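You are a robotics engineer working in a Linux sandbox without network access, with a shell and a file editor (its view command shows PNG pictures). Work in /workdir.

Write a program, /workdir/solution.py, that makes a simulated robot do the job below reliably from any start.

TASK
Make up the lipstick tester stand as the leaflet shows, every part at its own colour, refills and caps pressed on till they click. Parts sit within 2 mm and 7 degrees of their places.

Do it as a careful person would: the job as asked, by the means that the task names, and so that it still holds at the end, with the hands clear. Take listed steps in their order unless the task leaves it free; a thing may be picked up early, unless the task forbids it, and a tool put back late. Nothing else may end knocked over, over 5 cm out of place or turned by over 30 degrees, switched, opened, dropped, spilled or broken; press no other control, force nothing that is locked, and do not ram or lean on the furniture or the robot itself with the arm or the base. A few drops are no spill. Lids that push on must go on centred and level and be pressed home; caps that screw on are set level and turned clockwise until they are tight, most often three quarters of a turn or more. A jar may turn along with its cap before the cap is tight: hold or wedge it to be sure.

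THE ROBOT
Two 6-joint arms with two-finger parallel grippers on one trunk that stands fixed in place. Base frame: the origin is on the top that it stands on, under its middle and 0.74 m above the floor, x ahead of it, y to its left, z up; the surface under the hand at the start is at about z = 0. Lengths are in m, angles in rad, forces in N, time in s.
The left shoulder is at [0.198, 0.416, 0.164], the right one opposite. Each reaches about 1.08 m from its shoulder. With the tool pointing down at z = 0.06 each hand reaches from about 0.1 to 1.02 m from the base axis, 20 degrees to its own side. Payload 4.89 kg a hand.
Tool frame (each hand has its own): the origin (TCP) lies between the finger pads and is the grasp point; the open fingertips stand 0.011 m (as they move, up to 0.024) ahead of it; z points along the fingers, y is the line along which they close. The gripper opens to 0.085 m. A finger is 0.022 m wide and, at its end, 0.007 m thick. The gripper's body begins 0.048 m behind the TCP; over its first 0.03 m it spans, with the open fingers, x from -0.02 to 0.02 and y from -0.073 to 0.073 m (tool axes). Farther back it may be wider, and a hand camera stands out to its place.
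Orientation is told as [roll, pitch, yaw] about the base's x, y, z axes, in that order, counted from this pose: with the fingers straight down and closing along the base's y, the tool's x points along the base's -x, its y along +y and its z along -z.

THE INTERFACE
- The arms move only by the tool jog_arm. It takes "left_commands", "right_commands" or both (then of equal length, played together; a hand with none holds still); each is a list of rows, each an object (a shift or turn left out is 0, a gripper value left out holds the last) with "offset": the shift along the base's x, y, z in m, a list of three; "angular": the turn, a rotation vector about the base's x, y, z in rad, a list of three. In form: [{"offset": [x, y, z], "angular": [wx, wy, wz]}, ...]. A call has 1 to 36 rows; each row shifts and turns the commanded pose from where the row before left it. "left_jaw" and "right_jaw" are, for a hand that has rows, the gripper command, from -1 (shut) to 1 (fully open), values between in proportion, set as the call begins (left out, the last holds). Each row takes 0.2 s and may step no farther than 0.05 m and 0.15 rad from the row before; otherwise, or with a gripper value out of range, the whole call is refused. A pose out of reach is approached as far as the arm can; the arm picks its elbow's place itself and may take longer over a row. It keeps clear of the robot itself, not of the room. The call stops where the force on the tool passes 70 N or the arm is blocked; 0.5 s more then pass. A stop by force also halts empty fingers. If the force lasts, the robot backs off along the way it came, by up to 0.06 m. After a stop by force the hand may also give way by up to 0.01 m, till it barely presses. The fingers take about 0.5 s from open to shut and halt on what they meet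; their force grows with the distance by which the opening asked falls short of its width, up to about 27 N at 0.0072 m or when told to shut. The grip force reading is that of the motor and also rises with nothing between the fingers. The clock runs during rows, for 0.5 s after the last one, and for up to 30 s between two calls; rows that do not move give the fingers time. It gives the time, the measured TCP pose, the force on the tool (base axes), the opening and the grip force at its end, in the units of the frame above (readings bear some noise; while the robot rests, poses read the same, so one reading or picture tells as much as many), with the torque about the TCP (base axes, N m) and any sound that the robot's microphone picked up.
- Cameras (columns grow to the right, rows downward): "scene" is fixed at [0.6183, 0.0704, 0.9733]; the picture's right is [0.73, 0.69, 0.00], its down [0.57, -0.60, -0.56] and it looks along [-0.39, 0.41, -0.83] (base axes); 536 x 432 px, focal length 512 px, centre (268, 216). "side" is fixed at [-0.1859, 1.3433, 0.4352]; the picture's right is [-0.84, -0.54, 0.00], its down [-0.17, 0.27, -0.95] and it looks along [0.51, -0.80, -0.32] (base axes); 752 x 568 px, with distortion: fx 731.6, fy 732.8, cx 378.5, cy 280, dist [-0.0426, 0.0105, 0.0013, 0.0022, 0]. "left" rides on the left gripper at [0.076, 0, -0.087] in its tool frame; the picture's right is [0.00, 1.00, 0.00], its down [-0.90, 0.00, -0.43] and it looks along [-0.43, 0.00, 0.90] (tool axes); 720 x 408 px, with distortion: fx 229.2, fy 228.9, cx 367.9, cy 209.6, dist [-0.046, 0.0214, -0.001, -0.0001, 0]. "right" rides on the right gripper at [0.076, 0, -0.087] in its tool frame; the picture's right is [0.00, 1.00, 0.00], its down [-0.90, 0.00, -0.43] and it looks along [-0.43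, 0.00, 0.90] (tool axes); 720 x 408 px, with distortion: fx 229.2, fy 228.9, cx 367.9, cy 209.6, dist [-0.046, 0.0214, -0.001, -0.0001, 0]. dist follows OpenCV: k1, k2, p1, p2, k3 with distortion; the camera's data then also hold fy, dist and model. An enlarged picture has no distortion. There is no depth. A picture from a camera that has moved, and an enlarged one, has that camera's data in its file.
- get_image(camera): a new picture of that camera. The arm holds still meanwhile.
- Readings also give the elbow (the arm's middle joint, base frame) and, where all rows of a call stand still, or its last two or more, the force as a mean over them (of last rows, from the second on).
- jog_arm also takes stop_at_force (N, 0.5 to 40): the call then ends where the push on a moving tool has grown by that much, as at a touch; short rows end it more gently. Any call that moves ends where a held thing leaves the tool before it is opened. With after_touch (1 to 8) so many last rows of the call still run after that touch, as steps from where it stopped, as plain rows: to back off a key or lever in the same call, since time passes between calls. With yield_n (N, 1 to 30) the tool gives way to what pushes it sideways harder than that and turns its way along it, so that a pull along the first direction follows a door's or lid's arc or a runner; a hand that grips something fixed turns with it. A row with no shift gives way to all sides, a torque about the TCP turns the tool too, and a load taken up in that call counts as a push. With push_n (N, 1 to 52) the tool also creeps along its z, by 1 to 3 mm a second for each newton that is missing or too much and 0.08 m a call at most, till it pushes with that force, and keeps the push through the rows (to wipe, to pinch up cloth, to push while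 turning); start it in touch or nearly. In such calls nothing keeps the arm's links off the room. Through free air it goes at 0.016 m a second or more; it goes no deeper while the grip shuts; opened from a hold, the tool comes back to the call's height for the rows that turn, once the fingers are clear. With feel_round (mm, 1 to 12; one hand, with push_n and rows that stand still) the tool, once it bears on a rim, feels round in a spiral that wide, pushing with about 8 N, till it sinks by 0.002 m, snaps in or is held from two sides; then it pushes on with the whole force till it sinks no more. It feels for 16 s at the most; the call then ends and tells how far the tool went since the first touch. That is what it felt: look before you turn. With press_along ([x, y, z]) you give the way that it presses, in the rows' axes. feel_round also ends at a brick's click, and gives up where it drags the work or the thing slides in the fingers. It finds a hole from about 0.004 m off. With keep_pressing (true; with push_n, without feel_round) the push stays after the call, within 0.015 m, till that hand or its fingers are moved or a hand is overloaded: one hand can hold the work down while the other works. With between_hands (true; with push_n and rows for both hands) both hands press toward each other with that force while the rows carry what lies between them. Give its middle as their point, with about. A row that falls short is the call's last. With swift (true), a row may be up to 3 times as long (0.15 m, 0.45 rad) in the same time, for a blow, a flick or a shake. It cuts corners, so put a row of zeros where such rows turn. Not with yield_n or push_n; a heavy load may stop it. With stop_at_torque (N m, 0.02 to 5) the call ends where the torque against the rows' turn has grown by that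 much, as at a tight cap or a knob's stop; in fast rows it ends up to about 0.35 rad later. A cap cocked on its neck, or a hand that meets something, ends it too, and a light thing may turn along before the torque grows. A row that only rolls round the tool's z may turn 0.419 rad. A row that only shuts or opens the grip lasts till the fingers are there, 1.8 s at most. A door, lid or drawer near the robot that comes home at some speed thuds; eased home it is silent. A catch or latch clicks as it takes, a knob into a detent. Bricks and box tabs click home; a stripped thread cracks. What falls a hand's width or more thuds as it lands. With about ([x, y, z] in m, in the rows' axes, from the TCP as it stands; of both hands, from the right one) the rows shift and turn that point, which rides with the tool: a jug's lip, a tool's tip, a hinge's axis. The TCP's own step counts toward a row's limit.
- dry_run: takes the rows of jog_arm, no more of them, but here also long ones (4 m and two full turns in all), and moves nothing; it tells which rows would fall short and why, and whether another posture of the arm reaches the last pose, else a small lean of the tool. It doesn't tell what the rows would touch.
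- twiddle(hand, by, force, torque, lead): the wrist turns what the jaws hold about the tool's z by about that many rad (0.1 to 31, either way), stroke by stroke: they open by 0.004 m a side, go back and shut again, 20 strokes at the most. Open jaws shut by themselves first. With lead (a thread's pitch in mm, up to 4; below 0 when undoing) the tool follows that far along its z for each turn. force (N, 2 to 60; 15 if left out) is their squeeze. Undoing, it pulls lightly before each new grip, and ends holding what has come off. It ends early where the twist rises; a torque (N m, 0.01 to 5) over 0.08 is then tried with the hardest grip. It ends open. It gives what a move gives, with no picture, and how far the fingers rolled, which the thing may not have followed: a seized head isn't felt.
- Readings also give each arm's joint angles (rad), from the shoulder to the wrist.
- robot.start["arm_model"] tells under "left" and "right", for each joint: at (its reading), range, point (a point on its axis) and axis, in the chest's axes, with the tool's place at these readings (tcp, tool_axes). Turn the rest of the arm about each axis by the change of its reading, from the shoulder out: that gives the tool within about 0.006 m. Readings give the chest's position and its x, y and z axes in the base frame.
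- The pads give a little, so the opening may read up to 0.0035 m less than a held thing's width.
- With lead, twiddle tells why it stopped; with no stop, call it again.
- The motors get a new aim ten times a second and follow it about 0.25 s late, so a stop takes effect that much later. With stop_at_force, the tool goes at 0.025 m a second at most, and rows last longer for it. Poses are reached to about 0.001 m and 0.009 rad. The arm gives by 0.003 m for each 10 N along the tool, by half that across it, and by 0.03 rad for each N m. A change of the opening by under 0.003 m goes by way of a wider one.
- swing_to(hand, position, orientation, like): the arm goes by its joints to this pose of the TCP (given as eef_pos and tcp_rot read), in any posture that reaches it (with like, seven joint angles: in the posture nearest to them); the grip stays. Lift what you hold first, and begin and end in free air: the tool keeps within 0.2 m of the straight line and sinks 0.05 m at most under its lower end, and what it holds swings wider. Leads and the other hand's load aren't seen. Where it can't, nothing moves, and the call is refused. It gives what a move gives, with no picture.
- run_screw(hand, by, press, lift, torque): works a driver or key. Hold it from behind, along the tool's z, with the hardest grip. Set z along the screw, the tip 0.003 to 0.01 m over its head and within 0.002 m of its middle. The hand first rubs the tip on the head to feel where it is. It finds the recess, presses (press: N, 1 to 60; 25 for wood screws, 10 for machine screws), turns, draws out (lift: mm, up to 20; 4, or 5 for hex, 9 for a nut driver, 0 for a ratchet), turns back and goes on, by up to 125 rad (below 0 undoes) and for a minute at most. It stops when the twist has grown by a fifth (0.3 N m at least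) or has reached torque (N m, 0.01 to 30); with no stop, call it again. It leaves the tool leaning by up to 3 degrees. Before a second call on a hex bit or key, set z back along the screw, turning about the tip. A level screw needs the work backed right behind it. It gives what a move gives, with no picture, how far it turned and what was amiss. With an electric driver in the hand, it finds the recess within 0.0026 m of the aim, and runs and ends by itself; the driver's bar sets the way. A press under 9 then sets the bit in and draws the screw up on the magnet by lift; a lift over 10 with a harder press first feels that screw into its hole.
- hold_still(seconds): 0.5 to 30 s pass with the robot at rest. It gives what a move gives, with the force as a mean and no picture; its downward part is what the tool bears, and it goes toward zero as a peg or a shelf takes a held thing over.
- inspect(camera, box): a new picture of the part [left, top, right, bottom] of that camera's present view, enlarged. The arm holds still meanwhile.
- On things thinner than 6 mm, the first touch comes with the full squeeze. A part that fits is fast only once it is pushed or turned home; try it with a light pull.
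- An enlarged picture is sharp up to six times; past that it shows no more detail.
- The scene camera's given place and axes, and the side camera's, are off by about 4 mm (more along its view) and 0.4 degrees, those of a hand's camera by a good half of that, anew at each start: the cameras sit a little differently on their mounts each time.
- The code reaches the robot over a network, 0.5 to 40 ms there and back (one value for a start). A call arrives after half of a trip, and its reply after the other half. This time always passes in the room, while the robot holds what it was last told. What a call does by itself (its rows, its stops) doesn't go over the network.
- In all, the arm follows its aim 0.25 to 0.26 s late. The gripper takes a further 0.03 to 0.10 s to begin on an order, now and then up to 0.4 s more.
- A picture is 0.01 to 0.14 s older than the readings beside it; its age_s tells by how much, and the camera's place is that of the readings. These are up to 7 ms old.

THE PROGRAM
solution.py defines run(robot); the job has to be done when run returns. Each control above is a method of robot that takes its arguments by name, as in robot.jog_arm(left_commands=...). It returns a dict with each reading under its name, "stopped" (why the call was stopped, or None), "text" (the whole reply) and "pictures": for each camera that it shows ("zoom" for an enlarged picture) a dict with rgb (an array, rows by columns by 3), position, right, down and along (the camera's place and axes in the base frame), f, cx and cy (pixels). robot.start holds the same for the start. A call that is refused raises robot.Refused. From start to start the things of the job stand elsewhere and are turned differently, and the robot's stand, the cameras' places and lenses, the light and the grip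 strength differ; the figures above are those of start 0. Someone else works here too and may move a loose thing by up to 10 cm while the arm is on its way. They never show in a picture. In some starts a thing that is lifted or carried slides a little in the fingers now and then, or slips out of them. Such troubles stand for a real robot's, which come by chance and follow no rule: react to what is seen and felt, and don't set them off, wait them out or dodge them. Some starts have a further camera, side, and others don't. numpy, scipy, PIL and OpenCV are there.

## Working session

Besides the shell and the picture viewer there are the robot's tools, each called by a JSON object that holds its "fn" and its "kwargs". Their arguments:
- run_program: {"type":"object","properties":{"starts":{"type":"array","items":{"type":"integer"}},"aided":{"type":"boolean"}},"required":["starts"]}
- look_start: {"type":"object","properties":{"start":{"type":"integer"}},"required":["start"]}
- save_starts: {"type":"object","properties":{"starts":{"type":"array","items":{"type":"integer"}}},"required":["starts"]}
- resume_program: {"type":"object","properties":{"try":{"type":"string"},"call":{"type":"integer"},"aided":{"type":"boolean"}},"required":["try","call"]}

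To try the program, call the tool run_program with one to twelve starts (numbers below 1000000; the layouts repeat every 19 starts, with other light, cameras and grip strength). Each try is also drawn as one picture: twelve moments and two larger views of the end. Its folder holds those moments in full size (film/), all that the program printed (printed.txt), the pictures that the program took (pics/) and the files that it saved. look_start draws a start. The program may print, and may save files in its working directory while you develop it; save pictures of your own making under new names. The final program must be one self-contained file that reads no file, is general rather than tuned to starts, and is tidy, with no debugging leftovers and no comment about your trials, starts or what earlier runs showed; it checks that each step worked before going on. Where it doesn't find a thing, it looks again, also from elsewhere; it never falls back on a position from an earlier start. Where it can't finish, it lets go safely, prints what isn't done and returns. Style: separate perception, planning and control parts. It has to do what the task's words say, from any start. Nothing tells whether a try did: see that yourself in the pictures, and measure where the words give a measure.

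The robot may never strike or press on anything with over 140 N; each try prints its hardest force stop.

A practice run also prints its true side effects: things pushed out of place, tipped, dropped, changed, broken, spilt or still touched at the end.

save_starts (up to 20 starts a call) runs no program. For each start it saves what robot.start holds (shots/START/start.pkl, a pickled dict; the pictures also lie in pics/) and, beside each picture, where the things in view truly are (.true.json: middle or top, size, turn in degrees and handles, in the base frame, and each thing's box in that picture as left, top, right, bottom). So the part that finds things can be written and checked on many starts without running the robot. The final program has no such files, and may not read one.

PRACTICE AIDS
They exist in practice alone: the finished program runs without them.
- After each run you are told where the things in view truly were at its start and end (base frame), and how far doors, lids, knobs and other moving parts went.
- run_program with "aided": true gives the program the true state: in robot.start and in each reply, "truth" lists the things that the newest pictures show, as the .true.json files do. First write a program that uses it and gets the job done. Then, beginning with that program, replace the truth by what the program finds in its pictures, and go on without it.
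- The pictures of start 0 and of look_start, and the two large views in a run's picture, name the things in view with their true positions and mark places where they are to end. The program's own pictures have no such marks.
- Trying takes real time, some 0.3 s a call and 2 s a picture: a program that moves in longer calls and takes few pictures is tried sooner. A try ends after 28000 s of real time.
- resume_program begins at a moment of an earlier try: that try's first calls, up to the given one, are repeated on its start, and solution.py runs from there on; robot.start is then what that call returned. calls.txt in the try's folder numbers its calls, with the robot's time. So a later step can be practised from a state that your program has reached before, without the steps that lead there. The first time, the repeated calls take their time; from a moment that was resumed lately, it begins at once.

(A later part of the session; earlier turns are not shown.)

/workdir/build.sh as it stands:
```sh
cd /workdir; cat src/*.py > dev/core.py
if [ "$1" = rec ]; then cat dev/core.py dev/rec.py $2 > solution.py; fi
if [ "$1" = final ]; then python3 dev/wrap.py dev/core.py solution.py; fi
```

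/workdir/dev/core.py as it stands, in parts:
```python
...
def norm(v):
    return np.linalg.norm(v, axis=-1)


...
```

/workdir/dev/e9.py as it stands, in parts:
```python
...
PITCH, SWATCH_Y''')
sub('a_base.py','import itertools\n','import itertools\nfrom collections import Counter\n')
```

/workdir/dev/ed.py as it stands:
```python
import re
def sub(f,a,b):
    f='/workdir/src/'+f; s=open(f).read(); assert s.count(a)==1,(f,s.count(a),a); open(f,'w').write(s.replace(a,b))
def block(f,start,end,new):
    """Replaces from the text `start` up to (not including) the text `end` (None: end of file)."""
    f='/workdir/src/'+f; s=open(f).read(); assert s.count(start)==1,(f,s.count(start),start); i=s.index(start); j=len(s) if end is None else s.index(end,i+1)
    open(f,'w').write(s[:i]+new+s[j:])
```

```bash
cd /workdir && sh build.sh final && python3 -c "import solution" && wc -l solution.py && awk 'length>120' solution.py | wc -l && grep -n -i -E "truth|open\(|pickle|debug|trial|start [0-9]|print\(|TODO|layout" solution.py; grep -n "^ *#" solution.py | grep -v "====" | cut -c1-170; cp solution.py dev/final_v2.py
```

```text
cannot wrap 264         """Least gap from the hand and wrist to the rest of the arm and to other capsules; -1 beyond the joints' range."""
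2677 solution.py
1
1130:def footprint(points):
1168:        within = footprint(np.concatenate([seen, seen + X, seen - Y]))
1171:            blocked &= ~footprint(base + circle(0.11))
1173:            blocked &= ~footprint(carry(holder.pose, square(0.086, 0.03)))
1213:        return self.table[footprint(point + circle(margin, 12))].any()
1248:            self.clutter[cv2.dilate(np.uint8(footprint(thing.corners)), disc(0.012)) > 0] = 0
1254:        return self.relief(part.key)[cv2.dilate(np.uint8(footprint(part.corners)), disc(0.006)) > 0].max(initial=0) > 0
1290:                under = footprint(points)
1307:    searched = (footprint(point + circle(0.24))
1394:        old = scene.clutter[footprint(point + circle(0.012, 8))]
2673:        print("Stopped:", fault)
2677:    print("Not done: " + ", ".join(undone) if undone else "The tester stand is made up.")
19:# Model: geometry, the robot and the things of the job
294:# In the stand's frame: the wells' spacing, and the rows of the swatches, the wells and the sign's slot.
298:# "display" is the stand with all that is in it, and "spot" a place to be looked at.
303:# The height of a part's foot when it is home, and as it enters its seat.
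307:# How loose parts rest: the sign in its holder, a refill in its rack, and the tilt of a refill that lies on its collar.
316:# The things as convex solids, from the foot up. A thing's frame lies in the middle of its foot.
330:# The sign's outline: a square foot and two round upper corners.
334:# The solids and painted faces whose edges show sharply in a close picture.
409:# Perception
412:# The colour that the table has in a balanced picture.
779:# The least contrast of a case's bore, and the pixels per metre from which a view counts as close.
1118:# The levels at which clutter is carved out, and what is assumed of it above them.
1122:# The stiffness that keeps a fit from moving along a freedom.
1544:# Planning
1547:# The height on a part at which the pads begin, that of its axis as it lies, and the turns that leave it alike.
1552:# How much wider than a part the fingers open; how far before a grip they halt; how high a part is lined up.
1556:# Gaps to things on the table, and the cost of a pose by the number of them that it keeps.
2055:# Control
2058:# Lengths of a row of jog_arm.
2061:# The idle arm's first five joints.
2191:# Rings round the arm's base from which the table is surveyed: reach, height and bearings in degrees.
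2195:# The forces at which one push after another stops while a part is pressed home.
2214:    # ----- Looking
2355:    # ----- Moving
2404:    # ----- Handling
```

```bash
cd /workdir/dev && python3 - <<'E'
from ed import *
sub('a_base.py','''"""Least gap from the hand and wrist to the rest of the arm and to other capsules; -1 beyond the joints' range."""''','''"""Least gap from the hand and wrist to the rest of the arm and other capsules; -1 past the joints' range."""''')
E
cd .. && sh build.sh final && python3 -c "import solution" && awk 'length>120' solution.py | wc -l; cp solution.py dev/final_v2.py; md5sum solution.py
```

```text
0
869ff6b28d6a7797433ffee49cf3abfc  solution.py
```

{"fn": "run_program", "kwargs": {"starts": [247,248,249,250,251,252,253,254,255,256], "aided": false}}

```text
start 247: the program ran to its end; ended at 664 s after 380 calls; force stops 0; side effects: none; picture: runs/042_start247/film.png
truly, at the start (base frame, m): black tester stand middle [0.293, 0.58, 0.013], turned -105.0 degrees; red lipstick case middle [0.135, 0.521, 0.018], turned 45.0 degrees; orange lipstick case middle [0.313, 0.858, 0.018], turned 140.0 degrees; pink lipstick case middle [0.297, 0.797, 0.018], turned -73.0 degrees; purple lipstick case middle [0.44, 0.567, 0.018], turned -23.0 degrees; cream header sign middle [0.434, 0.323, 0.055], turned -88.0 degrees; red lipstick refill middle [0.107, 0.288, 0.031], turned -58.0 degrees; red-topped cap middle [0.427, 0.835, 0.024], turned 105.0 degrees; orange lipstick refill middle [0.051, 0.268, 0.009], turned -17.0 degrees; orange-topped cap middle [0.47, 0.665, 0.024], turned 40.0 degrees; pink lipstick refill middle [0.368, 0.187, 0.031], turned 2.0 degrees; pink-topped cap middle [0.371, 0.779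, 0.024], turned 117.0 degrees; purple lipstick refill middle [0.368, 0.258, 0.031], turned -164.0 degrees; purple-topped cap middle [0.306, 0.736, 0.024], turned 80.0 degrees; spray pump middle [0.355, 0.08, 0.057], turned -90.0 degrees; pump holder middle [0.355, 0.08, 0.041], turned -90.0 degrees
truly, at the end (base frame, m): black tester stand middle [0.293, 0.579, 0.013], turned -105.0 degrees; red lipstick case middle [0.298, 0.649, 0.03], turned 75.0 degrees; orange lipstick case middle [0.288, 0.605, 0.03], turned -105.0 degrees; pink lipstick case middle [0.276, 0.56, 0.03], turned -105.0 degrees; purple lipstick case middle [0.264, 0.515, 0.03], turned 75.0 degrees; cream header sign middle [0.328, 0.569, 0.062], turned -105.0 degrees; red lipstick refill middle [0.298, 0.649, 0.059], turned 91.0 degrees; red-topped cap middle [0.298, 0.649, 0.074], turned -105.0 degrees; orange lipstick refill middle [0.288, 0.605, 0.059], turned -101.0 degrees; orange-topped cap middle [0.288, 0.605, 0.074], turned -3.0 degrees; pink lipstick refill middle [0.276, 0.56, 0.059], turned 31.0 degrees; pink-topped cap middle [0.276, 0.56, 0.074], turned 148.0 degrees; purple lipstick refill middle [0.264, 0.515, 0.059], turned -163.0 degrees; purple-topped cap middle [0.264, 0.515, 0.074], turned 66.0 degrees; leaflet middle [0.62, 0.546, 0.133], turned -93.0 degrees; slotted sign holder middle [0.437, 0.323, 0.009], turned -88.0 degrees
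The tester stand is made up.

start 248: the program ran to its end; ended at 740 s after 390 calls; force stops 0; side effects: none; picture: runs/042_start248/film.png
truly, at the start (base frame, m): black tester stand middle [0.169, 0.206, 0.013], turned 155.0 degrees; red lipstick case middle [0.326, 0.302, 0.018], turned 3.0 degrees; orange lipstick case middle [0.158, 0.388, 0.018], turned 45.0 degrees; pink lipstick case middle [0.454, 0.155, 0.018], turned -40.0 degrees; purple lipstick case middle [0.226, 0.005, 0.018], turned 1.0 degrees; cream header sign middle [0.445, -0.237, 0.055], turned -100.0 degrees; red lipstick refill middle [0.062, -0.119, 0.031], turned 87.0 degrees; red-topped cap middle [0.331, 0.441, 0.024], turned 120.0 degrees; orange lipstick refill middle [0.281, 0.002, 0.031], turned 100.0 degrees; orange-topped cap middle [0.319, 0.195, 0.024], turned 169.0 degrees; pink lipstick refill middle [0.248, -0.246, 0.039], turned -86.0 degrees; pink-topped cap middle [0.465, 0.268, 0.024], turned 12.0 degrees; purple lipstick refill middle [0.141, -0.014, 0.031], turned -162.0 degrees; purple-topped cap middle [0.369, 0.188, 0.024], turned -29.0 degrees; leaflet middle [0.639, -0.475, 0.133], turned -90.0 degrees; slotted sign holder middle [0.445, -0.237, 0.009], turned -100.0 degrees
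truly, at the end (base frame, m): black tester stand middle [0.169, 0.206, 0.013], turned 155.0 degrees; red lipstick case middle [0.237, 0.187, 0.03], turned -26.0 degrees; orange lipstick case middle [0.194, 0.207, 0.03], turned 65.0 degrees; pink lipstick case middle [0.154, 0.227, 0.03], turned 65.0 degrees; purple lipstick case middle [0.112, 0.245, 0.03], turned -115.0 degrees; cream header sign middle [0.153, 0.174, 0.062], turned 155.0 degrees; red lipstick refill middle [0.237, 0.187, 0.059], turned 31.0 degrees; red-topped cap middle [0.237, 0.187, 0.074], turned -10.0 degrees; orange lipstick refill middle [0.194, 0.207, 0.059], turned 14.0 degrees; orange-topped cap middle [0.194, 0.207, 0.074], turned 39.0 degrees; pink lipstick refill middle [0.154, 0.227, 0.059], turned 114.0 degrees; pink-topped cap middle [0.154, 0.227, 0.074], turned 121.0 degrees; purple lipstick refill middle [0.112, 0.245, 0.059], turned 173.0 degrees; purple-topped cap middle [0.112, 0.245, 0.074], turned 81.0 degrees
The tester stand is made up.

start 249: the program ran to its end; ended at 631 s after 361 calls; force stops 0; side effects: none; picture: runs/042_start249/film.png
truly, at the start (base frame, m): black tester stand middle [0.2, 0.66, 0.013], turned 49.0 degrees; red lipstick case middle [0.343, 0.789, 0.018], turned -35.0 degrees; orange lipstick case middle [0.337, 0.61, 0.018], turned -157.0 degrees; pink lipstick case middle [0.34, 0.896, 0.018], turned 80.0 degrees; purple lipstick case middle [0.253, 0.799, 0.018], turned -28.0 degrees; cream header sign middle [0.406, 0.318, 0.055], turned -88.0 degrees; red-topped cap middle [0.403, 0.76, 0.024], turned 116.0 degrees; orange lipstick refill middle [0.259, 0.352, 0.031], turned 114.0 degrees; orange-topped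 cap middle [0.367, 0.718, 0.024], turned 100.0 degrees; pink lipstick refill middle [0.262, 0.186, 0.031], turned 94.0 degrees; pink-topped cap middle [0.47, 0.636, 0.024], turned 172.0 degrees; purple lipstick refill middle [0.327, 0.383, 0.031], turned 151.0 degrees; purple-topped cap middle [0.418, 0.685, 0.024], turned 170.0 degrees; spray pump middle [0.355, 0.08, 0.057], turned -90.0 degrees; pump holder middle [0.355, 0.08, 0.041], turned -90.0 degrees; leaflet middle [0.639, -0.025, 0.133], turned -90.0 degrees
truly, at the end (base frame, m): black tester stand middle [0.2, 0.66, 0.013], turned 49.0 degrees; red lipstick case middle [0.164, 0.6, 0.03], turned -131.0 degrees; orange lipstick case middle [0.194, 0.635, 0.03], turned -131.0 degrees; pink lipstick case middle [0.225, 0.669, 0.03], turned 139.0 degrees; purple lipstick case middle [0.254, 0.704, 0.03], turned -41.0 degrees; cream header sign middle [0.173, 0.683, 0.062], turned 49.0 degrees; red lipstick refill middle [0.164, 0.6, 0.059], turned 172.0 degrees; red-topped cap middle [0.164, 0.6, 0.074], turned -29.0 degrees; orange lipstick refill middle [0.194, 0.635, 0.059], turned -152.0 degrees; orange-topped cap middle [0.194, 0.635, 0.074], turned -150.0 degrees; pink lipstick refill middle [0.225, 0.669, 0.059], turned 98.0 degrees; pink-topped cap middle [0.225, 0.669, 0.074], turned -111.0 degrees; purple lipstick refill middle [0.254, 0.704, 0.059], turned -145.0 degrees; purple-topped cap middle [0.254, 0.704, 0.074], turned -155.0 degrees
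The tester stand is made up.

start 250: the program ran to its end; ended at 585 s after 347 calls; force stops 0; side effects: none; picture: runs/042_start250/film.png
truly, at the start (base frame, m): black tester stand middle [0.197, 0.692, 0.013], turned -77.0 degrees; red lipstick case middle [0.403, 0.529, 0.018], turned -145.0 degrees; orange lipstick case middle [0.465, 0.729, 0.018], turned -101.0 degrees; pink lipstick case middle [0.322, 0.538, 0.018], turned -146.0 degrees; purple lipstick case middle [0.377, 0.636, 0.018], turned -70.0 degrees; cream header sign middle [0.424, 0.254, 0.055], turned -53.0 degrees; red lipstick refill middle [0.18, 0.255, 0.031], turned -63.0 degrees; red-topped cap middle [0.307, 0.867, 0.024], turned -73.0 degrees; orange lipstick refill middle [0.173, 0.467, 0.031], turned -73.0 degrees; orange-topped cap middle [0.454, 0.791, 0.024], turned 106.0 degrees; pink lipstick refill middle [0.28, 0.241, 0.031], turned -112.0 degrees; pink-topped cap middle [0.362, 0.756, 0.024], turned -82.0 degrees; purple lipstick refill middle [0.21, 0.407, 0.031], turned 152.0 degrees; purple-topped cap middle [0.383, 0.797, 0.024], turned -70.0 degrees; spray pump middle [0.355, 0.13, 0.057], turned -90.0 degrees; leaflet middle [0.639, 0.025, 0.133], turned -90.0 degrees
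truly, at the end (base frame, m): black tester stand middle [0.197, 0.692, 0.013], turned -77.0 degrees; red lipstick case middle [0.17, 0.757, 0.03], turned -77.0 degrees; orange lipstick case middle [0.181, 0.711, 0.03], turned -77.0 degrees; pink lipstick case middle [0.191, 0.668, 0.03], turned -167.0 degrees; purple lipstick case middle [0.201, 0.623, 0.03], turned -168.0 degrees; cream header sign middle [0.232, 0.701, 0.062], turned 103.0 degrees; red lipstick refill middle [0.17, 0.757, 0.059], turned 70.0 degrees; red-topped cap middle [0.17, 0.757, 0.074], turned -1.0 degrees; orange lipstick refill middle [0.181, 0.711, 0.059], turned 15.0 degrees; orange-topped cap middle [0.181, 0.711, 0.074], turned -106.0 degrees; pink lipstick refill middle [0.191, 0.668, 0.059], turned -85.0 degrees; pink-topped cap middle [0.191, 0.668, 0.074], turned -86.0 degrees; purple lipstick refill middle [0.201, 0.623, 0.059], turned 179.0 degrees; purple-topped cap middle [0.201, 0.623, 0.074], turned -59.0 degrees; refill holder middle [0.26, 0.32, 0.014], turned -90.0 degrees
The tester stand is made up.

start 251: the program ran to its end; ended at 586 s after 345 calls; force stops 0; side effects: none; picture: runs/042_start251/film.png
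truly, at the start (base frame, m): black tester stand middle [0.265, 0.585, 0.013], turned -153.0 degrees; red lipstick case middle [0.313, 0.736, 0.018], turned 140.0 degrees; orange lipstick case middle [0.235, 0.806, 0.018], turned 153.0 degrees; pink lipstick case middle [0.46, 0.723, 0.018], turned -179.0 degrees; purple lipstick case middle [0.288, 0.8, 0.018], turned 19.0 degrees; cream header sign middle [0.43, 0.289, 0.055], turned -95.0 degrees; red lipstick refill middle [0.256, 0.247, 0.031], turned -122.0 degrees; red-topped cap middle [0.325, 0.931, 0.024], turned -122.0 degrees; orange lipstick refill middle [0.201, 0.435, 0.038], turned -132.0 degrees; orange-topped cap middle [0.266, 0.877, 0.024], turned -68.0 degrees; pink lipstick refill middle [0.332, 0.281, 0.031], turned -78.0 degrees; pink-topped cap middle [0.442, 0.851, 0.024], turned -69.0 degrees; purple lipstick refill middle [0.367, 0.401, 0.031], turned -11.0 degrees; purple-topped cap middle [0.382, 0.72, 0.024], turned -124.0 degrees; leaflet middle [0.639, 0.025, 0.133], turned -90.0 degrees; spray pump middle [0.355, 0.13, 0.057], turned -90.0 degrees
truly, at the end (base frame, m): black tester stand middle [0.264, 0.584, 0.013], turned -153.0 degrees; red lipstick case middle [0.319, 0.627, 0.03], turned 118.0 degrees; orange lipstick case middle [0.279, 0.605, 0.03], turned 118.0 degrees; pink lipstick case middle [0.238, 0.584, 0.03], turned 27.0 degrees; purple lipstick case middle [0.197, 0.563, 0.03], turned -152.0 degrees; cream header sign middle [0.281, 0.553, 0.062], turned 28.0 degrees; red lipstick refill middle [0.319, 0.627, 0.059], turned 11.0 degrees; red-topped cap middle [0.319, 0.627, 0.074], turned -108.0 degrees; orange lipstick refill middle [0.279, 0.605, 0.059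], turned -104.0 degrees; orange-topped cap middle [0.279, 0.605, 0.074], turned -144.0 degrees; pink lipstick refill middle [0.238, 0.584, 0.059], turned 84.0 degrees; pink-topped cap middle [0.238, 0.584, 0.074], turned -13.0 degrees; purple lipstick refill middle [0.197, 0.563, 0.059], turned 47.0 degrees; purple-topped cap middle [0.197, 0.563, 0.074], turned 68.0 degrees; refill holder middle [0.242, 0.376, 0.014], turned -112.0 degrees; leaflet middle [0.61, 0.533, 0.133], turned -85.0 degrees
The tester stand is made up.

start 252: the program ran to its end; ended at 608 s after 345 calls; force stops 0; side effects: none; picture: runs/042_start252/film.png
truly, at the start (base frame, m): black tester stand middle [0.228, 0.116, 0.013], turned -97.0 degrees; red lipstick case middle [0.357, 0.246, 0.018], turned -84.0 degrees; orange lipstick case middle [0.366, 0.172, 0.018], turned -39.0 degrees; pink lipstick case middle [0.306, 0.323, 0.018], turned -92.0 degrees; purple lipstick case middle [0.225, 0.335, 0.018], turned -47.0 degrees; cream header sign middle [0.377, -0.228, 0.055], turned -80.0 degrees; red lipstick refill middle [0.138, -0.117, 0.031], turned -93.0 degrees; red-topped cap middle [0.304, 0.411, 0.024], turned -36.0 degrees; orange lipstick refill middle [0.111, -0.055, 0.031], turned -26.0 degrees; orange-topped cap middle [0.443, 0.367, 0.024], turned 64.0 degrees; pink lipstick refill middle [0.291, -0.252, 0.039], turned -98.0 degrees; pink-topped cap middle [0.385, 0.328, 0.024], turned 15.0 degrees; purple lipstick refill middle [0.195, -0.076, 0.031], turned -14.0 degrees; purple-topped cap middle [0.469, 0.194, 0.024], turned 28.0 degrees; leaflet middle [0.614, 0.133, 0.133], turned -85.0 degrees; slotted sign holder middle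 [0.377, -0.228, 0.009], turned -80.0 degrees
truly, at the end (base frame, m): black tester stand middle [0.227, 0.116, 0.013], turned -97.0 degrees; red lipstick case middle [0.223, 0.186, 0.03], turned 174.0 degrees; orange lipstick case middle [0.218, 0.14, 0.03], turned 83.0 degrees; pink lipstick case middle [0.212, 0.095, 0.03], turned 83.0 degrees; purple lipstick case middle [0.206, 0.049, 0.03], turned -97.0 degrees; cream header sign middle [0.263, 0.112, 0.062], turned -97.0 degrees; red lipstick refill middle [0.223, 0.186, 0.059], turned -69.0 degrees; red-topped cap middle [0.223, 0.186, 0.074], turned -11.0 degrees; orange lipstick refill middle [0.218, 0.14, 0.059], turned 13.0 degrees; orange-topped cap middle [0.218, 0.14, 0.074], turned 12.0 degrees; pink lipstick refill middle [0.212, 0.095, 0.059], turned 150.0 degrees; pink-topped cap middle [0.212, 0.095, 0.074], turned -171.0 degrees; purple lipstick refill middle [0.206, 0.049, 0.059], turned 99.0 degrees; purple-topped cap middle [0.206, 0.049, 0.074], turned -68.0 degrees; refill holder middle [0.271, -0.225, 0.014], turned -99.0 degrees; leaflet middle [0.614, 0.133, 0.133], turned -85.0 degrees
truly, parts that move: panel lamp button slides from 0 (shut) to 3 (open) mm: -0 at the start, -0 to -0 on the way, -0 at the end
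The tester stand is made up.

start 253: the program ran to its end; ended at 711 s after 415 calls; force stops 0; side effects: none; picture: runs/042_start253/film.png
truly, at the start (base frame, m): black tester stand middle [0.217, 0.594, 0.013], turned -94.0 degrees; red lipstick case middle [0.388, 0.581, 0.018], turned 91.0 degrees; orange lipstick case middle [0.349, 0.692, 0.018], turned -62.0 degrees; pink lipstick case middle [0.225, 0.817, 0.018], turned -70.0 degrees; purple lipstick case middle [0.242, 0.926, 0.018], turned -109.0 degrees; cream header sign middle [0.378, 0.282, 0.055], turned -85.0 degrees; red lipstick refill middle [0.129, 0.208, 0.031], turned -122.0 degrees; red-topped cap middle [0.361, 0.932, 0.024], turned 88.0 degrees; orange lipstick refill middle [0.192, 0.346, 0.01], turned -163.0 degrees; orange-topped cap middle [0.401, 0.835, 0.024], turned 89.0 degrees; pink lipstick refill middle [0.32, 0.263, 0.031], turned -3.0 degrees; pink-topped cap middle [0.293, 0.752, 0.024], turned 88.0 degrees; purple lipstick refill middle [0.295, 0.379, 0.039], turned -87.0 degrees; purple-topped cap middle [0.444, 0.665, 0.024], turned 49.0 degrees; leaflet middle [0.639, 0.025, 0.133], turned -90.0 degrees; spray pump middle [0.355, 0.13, 0.057], turned -90.0 degrees
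truly, at the end (base frame, m): black tester stand middle [0.217, 0.594, 0.013], turned -94.0 degrees; red lipstick case middle [0.211, 0.664, 0.03], turned 86.0 degrees; orange lipstick case middle [0.207, 0.619, 0.03], turned -4.0 degrees; pink lipstick case middle [0.204, 0.572, 0.03], turned 175.0 degrees; purple lipstick case middle [0.201, 0.527, 0.03], turned -94.0 degrees; cream header sign middle [0.254, 0.591, 0.062], turned -94.0 degrees; red lipstick refill middle [0.211, 0.664, 0.059], turned -6.0 degrees; red-topped cap middle [0.211, 0.664, 0.074], turned 173.0 degrees; orange lipstick refill middle [0.207, 0.619, 0.059], turned -85.0 degrees; orange-topped cap middle [0.207, 0.619, 0.074], turned -140.0 degrees; pink lipstick refill middle [0.204, 0.572, 0.059], turned -158.0 degrees; pink-topped cap middle [0.204, 0.572, 0.074], turned 129.0 degrees; purple lipstick refill middle [0.201, 0.527, 0.059], turned -76.0 degrees; purple-topped cap middle [0.201, 0.527, 0.074], turned -78.0 degrees; refill holder middle [0.271, 0.354, 0.014], turned -87.0 degrees; leaflet middle [0.604, 0.504, 0.133], turned -89.0 degrees
The tester stand is made up.

start 254: the program ran to its end; ended at 669 s after 387 calls; force stops 0; side effects: none; picture: runs/042_start254/film.png
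truly, at the start (base frame, m): black tester stand middle [0.289, 0.63, 0.013], turned 1.0 degrees; red lipstick case middle [0.355, 0.888, 0.018], turned -10.0 degrees; orange lipstick case middle [0.48, 0.561, 0.018], turned -136.0 degrees; pink lipstick case middle [0.295, 0.806, 0.018], turned 34.0 degrees; purple lipstick case middle [0.228, 0.772, 0.018], turned -51.0 degrees; cream header sign middle [0.414, 0.37, 0.055], turned -111.0 degrees; red lipstick refill middle [0.14, 0.3, 0.031], turned -109.0 degrees; red-topped cap middle [0.478, 0.918, 0.024], turned 40.0 degrees; orange lipstick refill middle [0.193, 0.454, 0.031], turned -76.0 degrees; orange-topped cap middle [0.461, 0.755, 0.024], turned -98.0 degrees; pink lipstick refill middle [0.338, 0.385, 0.031], turned 76.0 degrees; pink-topped cap middle [0.34, 0.789, 0.024], turned -12.0 degrees; purple lipstick refill middle [0.29, 0.395, 0.031], turned -150.0 degrees; purple-topped cap middle [0.408, 0.816, 0.024], turned 13.0 degrees; spray pump middle [0.355, 0.13, 0.057], turned -90.0 degrees; pump holder middle [0.355, 0.13, 0.041], turned -90.0 degrees
truly, at the end (base frame, m): black tester stand middle [0.288, 0.63, 0.013], turned 2.0 degrees; red lipstick case middle [0.22, 0.617, 0.03], turned 92.0 degrees; orange lipstick case middle [0.266, 0.618, 0.03], turned 2.0 degrees; pink lipstick case middle [0.312, 0.619, 0.03], turned -88.0 degrees; purple lipstick case middle [0.358, 0.621, 0.03], turned -88.0 degrees; cream header sign middle [0.288, 0.666, 0.062], turned 2.0 degrees; red lipstick refill middle [0.22, 0.617, 0.059], turned 26.0 degrees; red-topped cap middle [0.22, 0.617, 0.074], turned -137.0 degrees; orange lipstick refill middle [0.266, 0.618, 0.059], turned -59.0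 degrees; orange-topped cap middle [0.266, 0.618, 0.074], turned 23.0 degrees; pink lipstick refill middle [0.312, 0.619, 0.059], turned 93.0 degrees; pink-topped cap middle [0.312, 0.619, 0.074], turned -101.0 degrees; purple lipstick refill middle [0.358, 0.621, 0.059], turned -73.0 degrees; purple-topped cap middle [0.358, 0.621, 0.074], turned 15.0 degrees; leaflet middle [0.629, 0.624, 0.133], turned -92.0 degrees; slotted sign holder middle [0.414, 0.37, 0.009], turned -111.0 degrees
The tester stand is made up.

start 255: the program ran to its end; ended at 673 s after 376 calls; force stops 0; side effects: none; picture: runs/042_start255/film.png
truly, at the start (base frame, m): black tester stand middle [0.288, 0.567, 0.013], turned -27.0 degrees; red lipstick case middle [0.159, 0.841, 0.018], turned 76.0 degrees; orange lipstick case middle [0.279, 0.739, 0.018], turned 42.0 degrees; pink lipstick case middle [0.233, 0.78, 0.018], turned 81.0 degrees; purple lipstick case middle [0.271, 0.692, 0.018], turned 46.0 degrees; cream header sign middle [0.36, 0.329, 0.055], turned -93.0 degrees; red lipstick refill middle [0.172, 0.171, 0.031], turned 55.0 degrees; red-topped cap middle [0.299, 0.817, 0.024], turned -102.0 degrees; orange lipstick refill middle [0.158, 0.266, 0.009], turned -134.0 degrees; orange-topped cap middle [0.303, 0.859, 0.024], turned -57.0 degrees; pink lipstick refill middle [0.283, 0.308, 0.039], turned -75.0 degrees; pink-topped cap middle [0.364, 0.766, 0.024], turned 161.0 degrees; purple lipstick refill middle [0.271, 0.354, 0.039], turned -75.0 degrees; purple-topped cap middle [0.376, 0.71, 0.024], turned -104.0 degrees; spray pump middle [0.355, 0.08, 0.057], turned -90.0 degrees; pump holder middle [0.355, 0.08, 0.041], turned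 -90.0 degrees
truly, at the end (base frame, m): black tester stand middle [0.288, 0.567, 0.013], turned -27.0 degrees; red lipstick case middle [0.222, 0.588, 0.03], turned 153.0 degrees; orange lipstick case middle [0.262, 0.567, 0.03], turned 153.0 degrees; pink lipstick case middle [0.304, 0.546, 0.03], turned 63.0 degrees; purple lipstick case middle [0.344, 0.525, 0.03], turned 153.0 degrees; cream header sign middle [0.305, 0.599, 0.062], turned -27.0 degrees; red lipstick refill middle [0.222, 0.588, 0.059], turned -77.0 degrees; red-topped cap middle [0.222, 0.588, 0.074], turned 111.0 degrees; orange lipstick refill middle [0.262, 0.567, 0.059], turned -168.0 degrees; orange-topped cap middle [0.262, 0.567, 0.074], turned 49.0 degrees; pink lipstick refill middle [0.304, 0.546, 0.059], turned -57.0 degrees; pink-topped cap middle [0.304, 0.546, 0.074], turned -150.0 degrees; purple lipstick refill middle [0.344, 0.525, 0.059], turned -71.0 degrees; purple-topped cap middle [0.344, 0.525, 0.074], turned 65.0 degrees; refill holder middle [0.254, 0.324, 0.014], turned -75.0 degrees; slotted sign holder middle [0.359, 0.329, 0.009], turned -93.0 degrees
The tester stand is made up.

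start 256: the program ran to its end; ended at 591 s after 346 calls; force stops 0; side effects: none; picture: runs/042_start256/film.png
truly, at the start (base frame, m): black tester stand middle [0.278, 0.522, 0.013], turned -178.0 degrees; red lipstick case middle [0.111, 0.655, 0.018], turned -138.0 degrees; orange lipstick case middle [0.443, 0.672, 0.018], turned 92.0 degrees; pink lipstick case middle [0.234, 0.724, 0.018], turned 41.0 degrees; purple lipstick case middle [0.368, 0.824, 0.018], turned -16.0 degrees; cream header sign middle [0.367, 0.316, 0.055], turned -90.0 degrees; red lipstick refill middle [0.151, 0.26, 0.031], turned -61.0 degrees; red-topped cap middle [0.287, 0.868, 0.024], turned -108.0 degrees; orange lipstick refill middle [0.243, 0.409, 0.031], turned 128.0 degrees; orange-topped cap middle [0.404, 0.87, 0.024], turned -138.0 degrees; pink lipstick refill middle [0.278, 0.253, 0.039], turned -103.0 degrees; pink-topped cap middle [0.338, 0.632, 0.024], turned 176.0 degrees; purple lipstick refill middle [0.294, 0.396, 0.031], turned -164.0 degrees; purple-topped cap middle [0.285, 0.7, 0.024], turned -151.0 degrees; spray pump middle [0.355, 0.13, 0.057], turned -90.0 degrees; pump holder middle [0.355, 0.13, 0.041], turned -90.0 degrees
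truly, at the end (base frame, m): black tester stand middle [0.278, 0.522, 0.013], turned -178.0 degrees; red lipstick case middle [0.346, 0.536, 0.03], turned -178.0 degrees; orange lipstick case middle [0.3, 0.535, 0.03], turned 92.0 degrees; pink lipstick case middle [0.254, 0.533, 0.03], turned 92.0 degrees; purple lipstick case middle [0.209, 0.532, 0.03], turned 91.0 degrees; cream header sign middle [0.278, 0.486, 0.062], turned 1.0 degrees; red lipstick refill middle [0.346, 0.536, 0.059], turned 1.0 degrees; red-topped cap middle [0.346, 0.536, 0.074], turned -121.0 degrees; orange lipstick refill middle [0.3, 0.535, 0.059], turned 146.0 degrees; orange-topped cap middle [0.3, 0.535, 0.074], turned 104.0 degrees; pink lipstick refill middle [0.254, 0.533, 0.059], turned -42.0 degrees; pink-topped cap middle [0.254, 0.533, 0.074], turned -107.0 degrees; purple lipstick refill middle [0.209, 0.532, 0.059], turned -104.0 degrees; purple-topped cap middle [0.209, 0.532, 0.074], turned 16.0 degrees; slotted sign holder middle [0.368, 0.317, 0.009], turned -91.0 degrees; leaflet middle [0.593, 0.583, 0.133], turned -91.0 degrees
The tester stand is made up.
```

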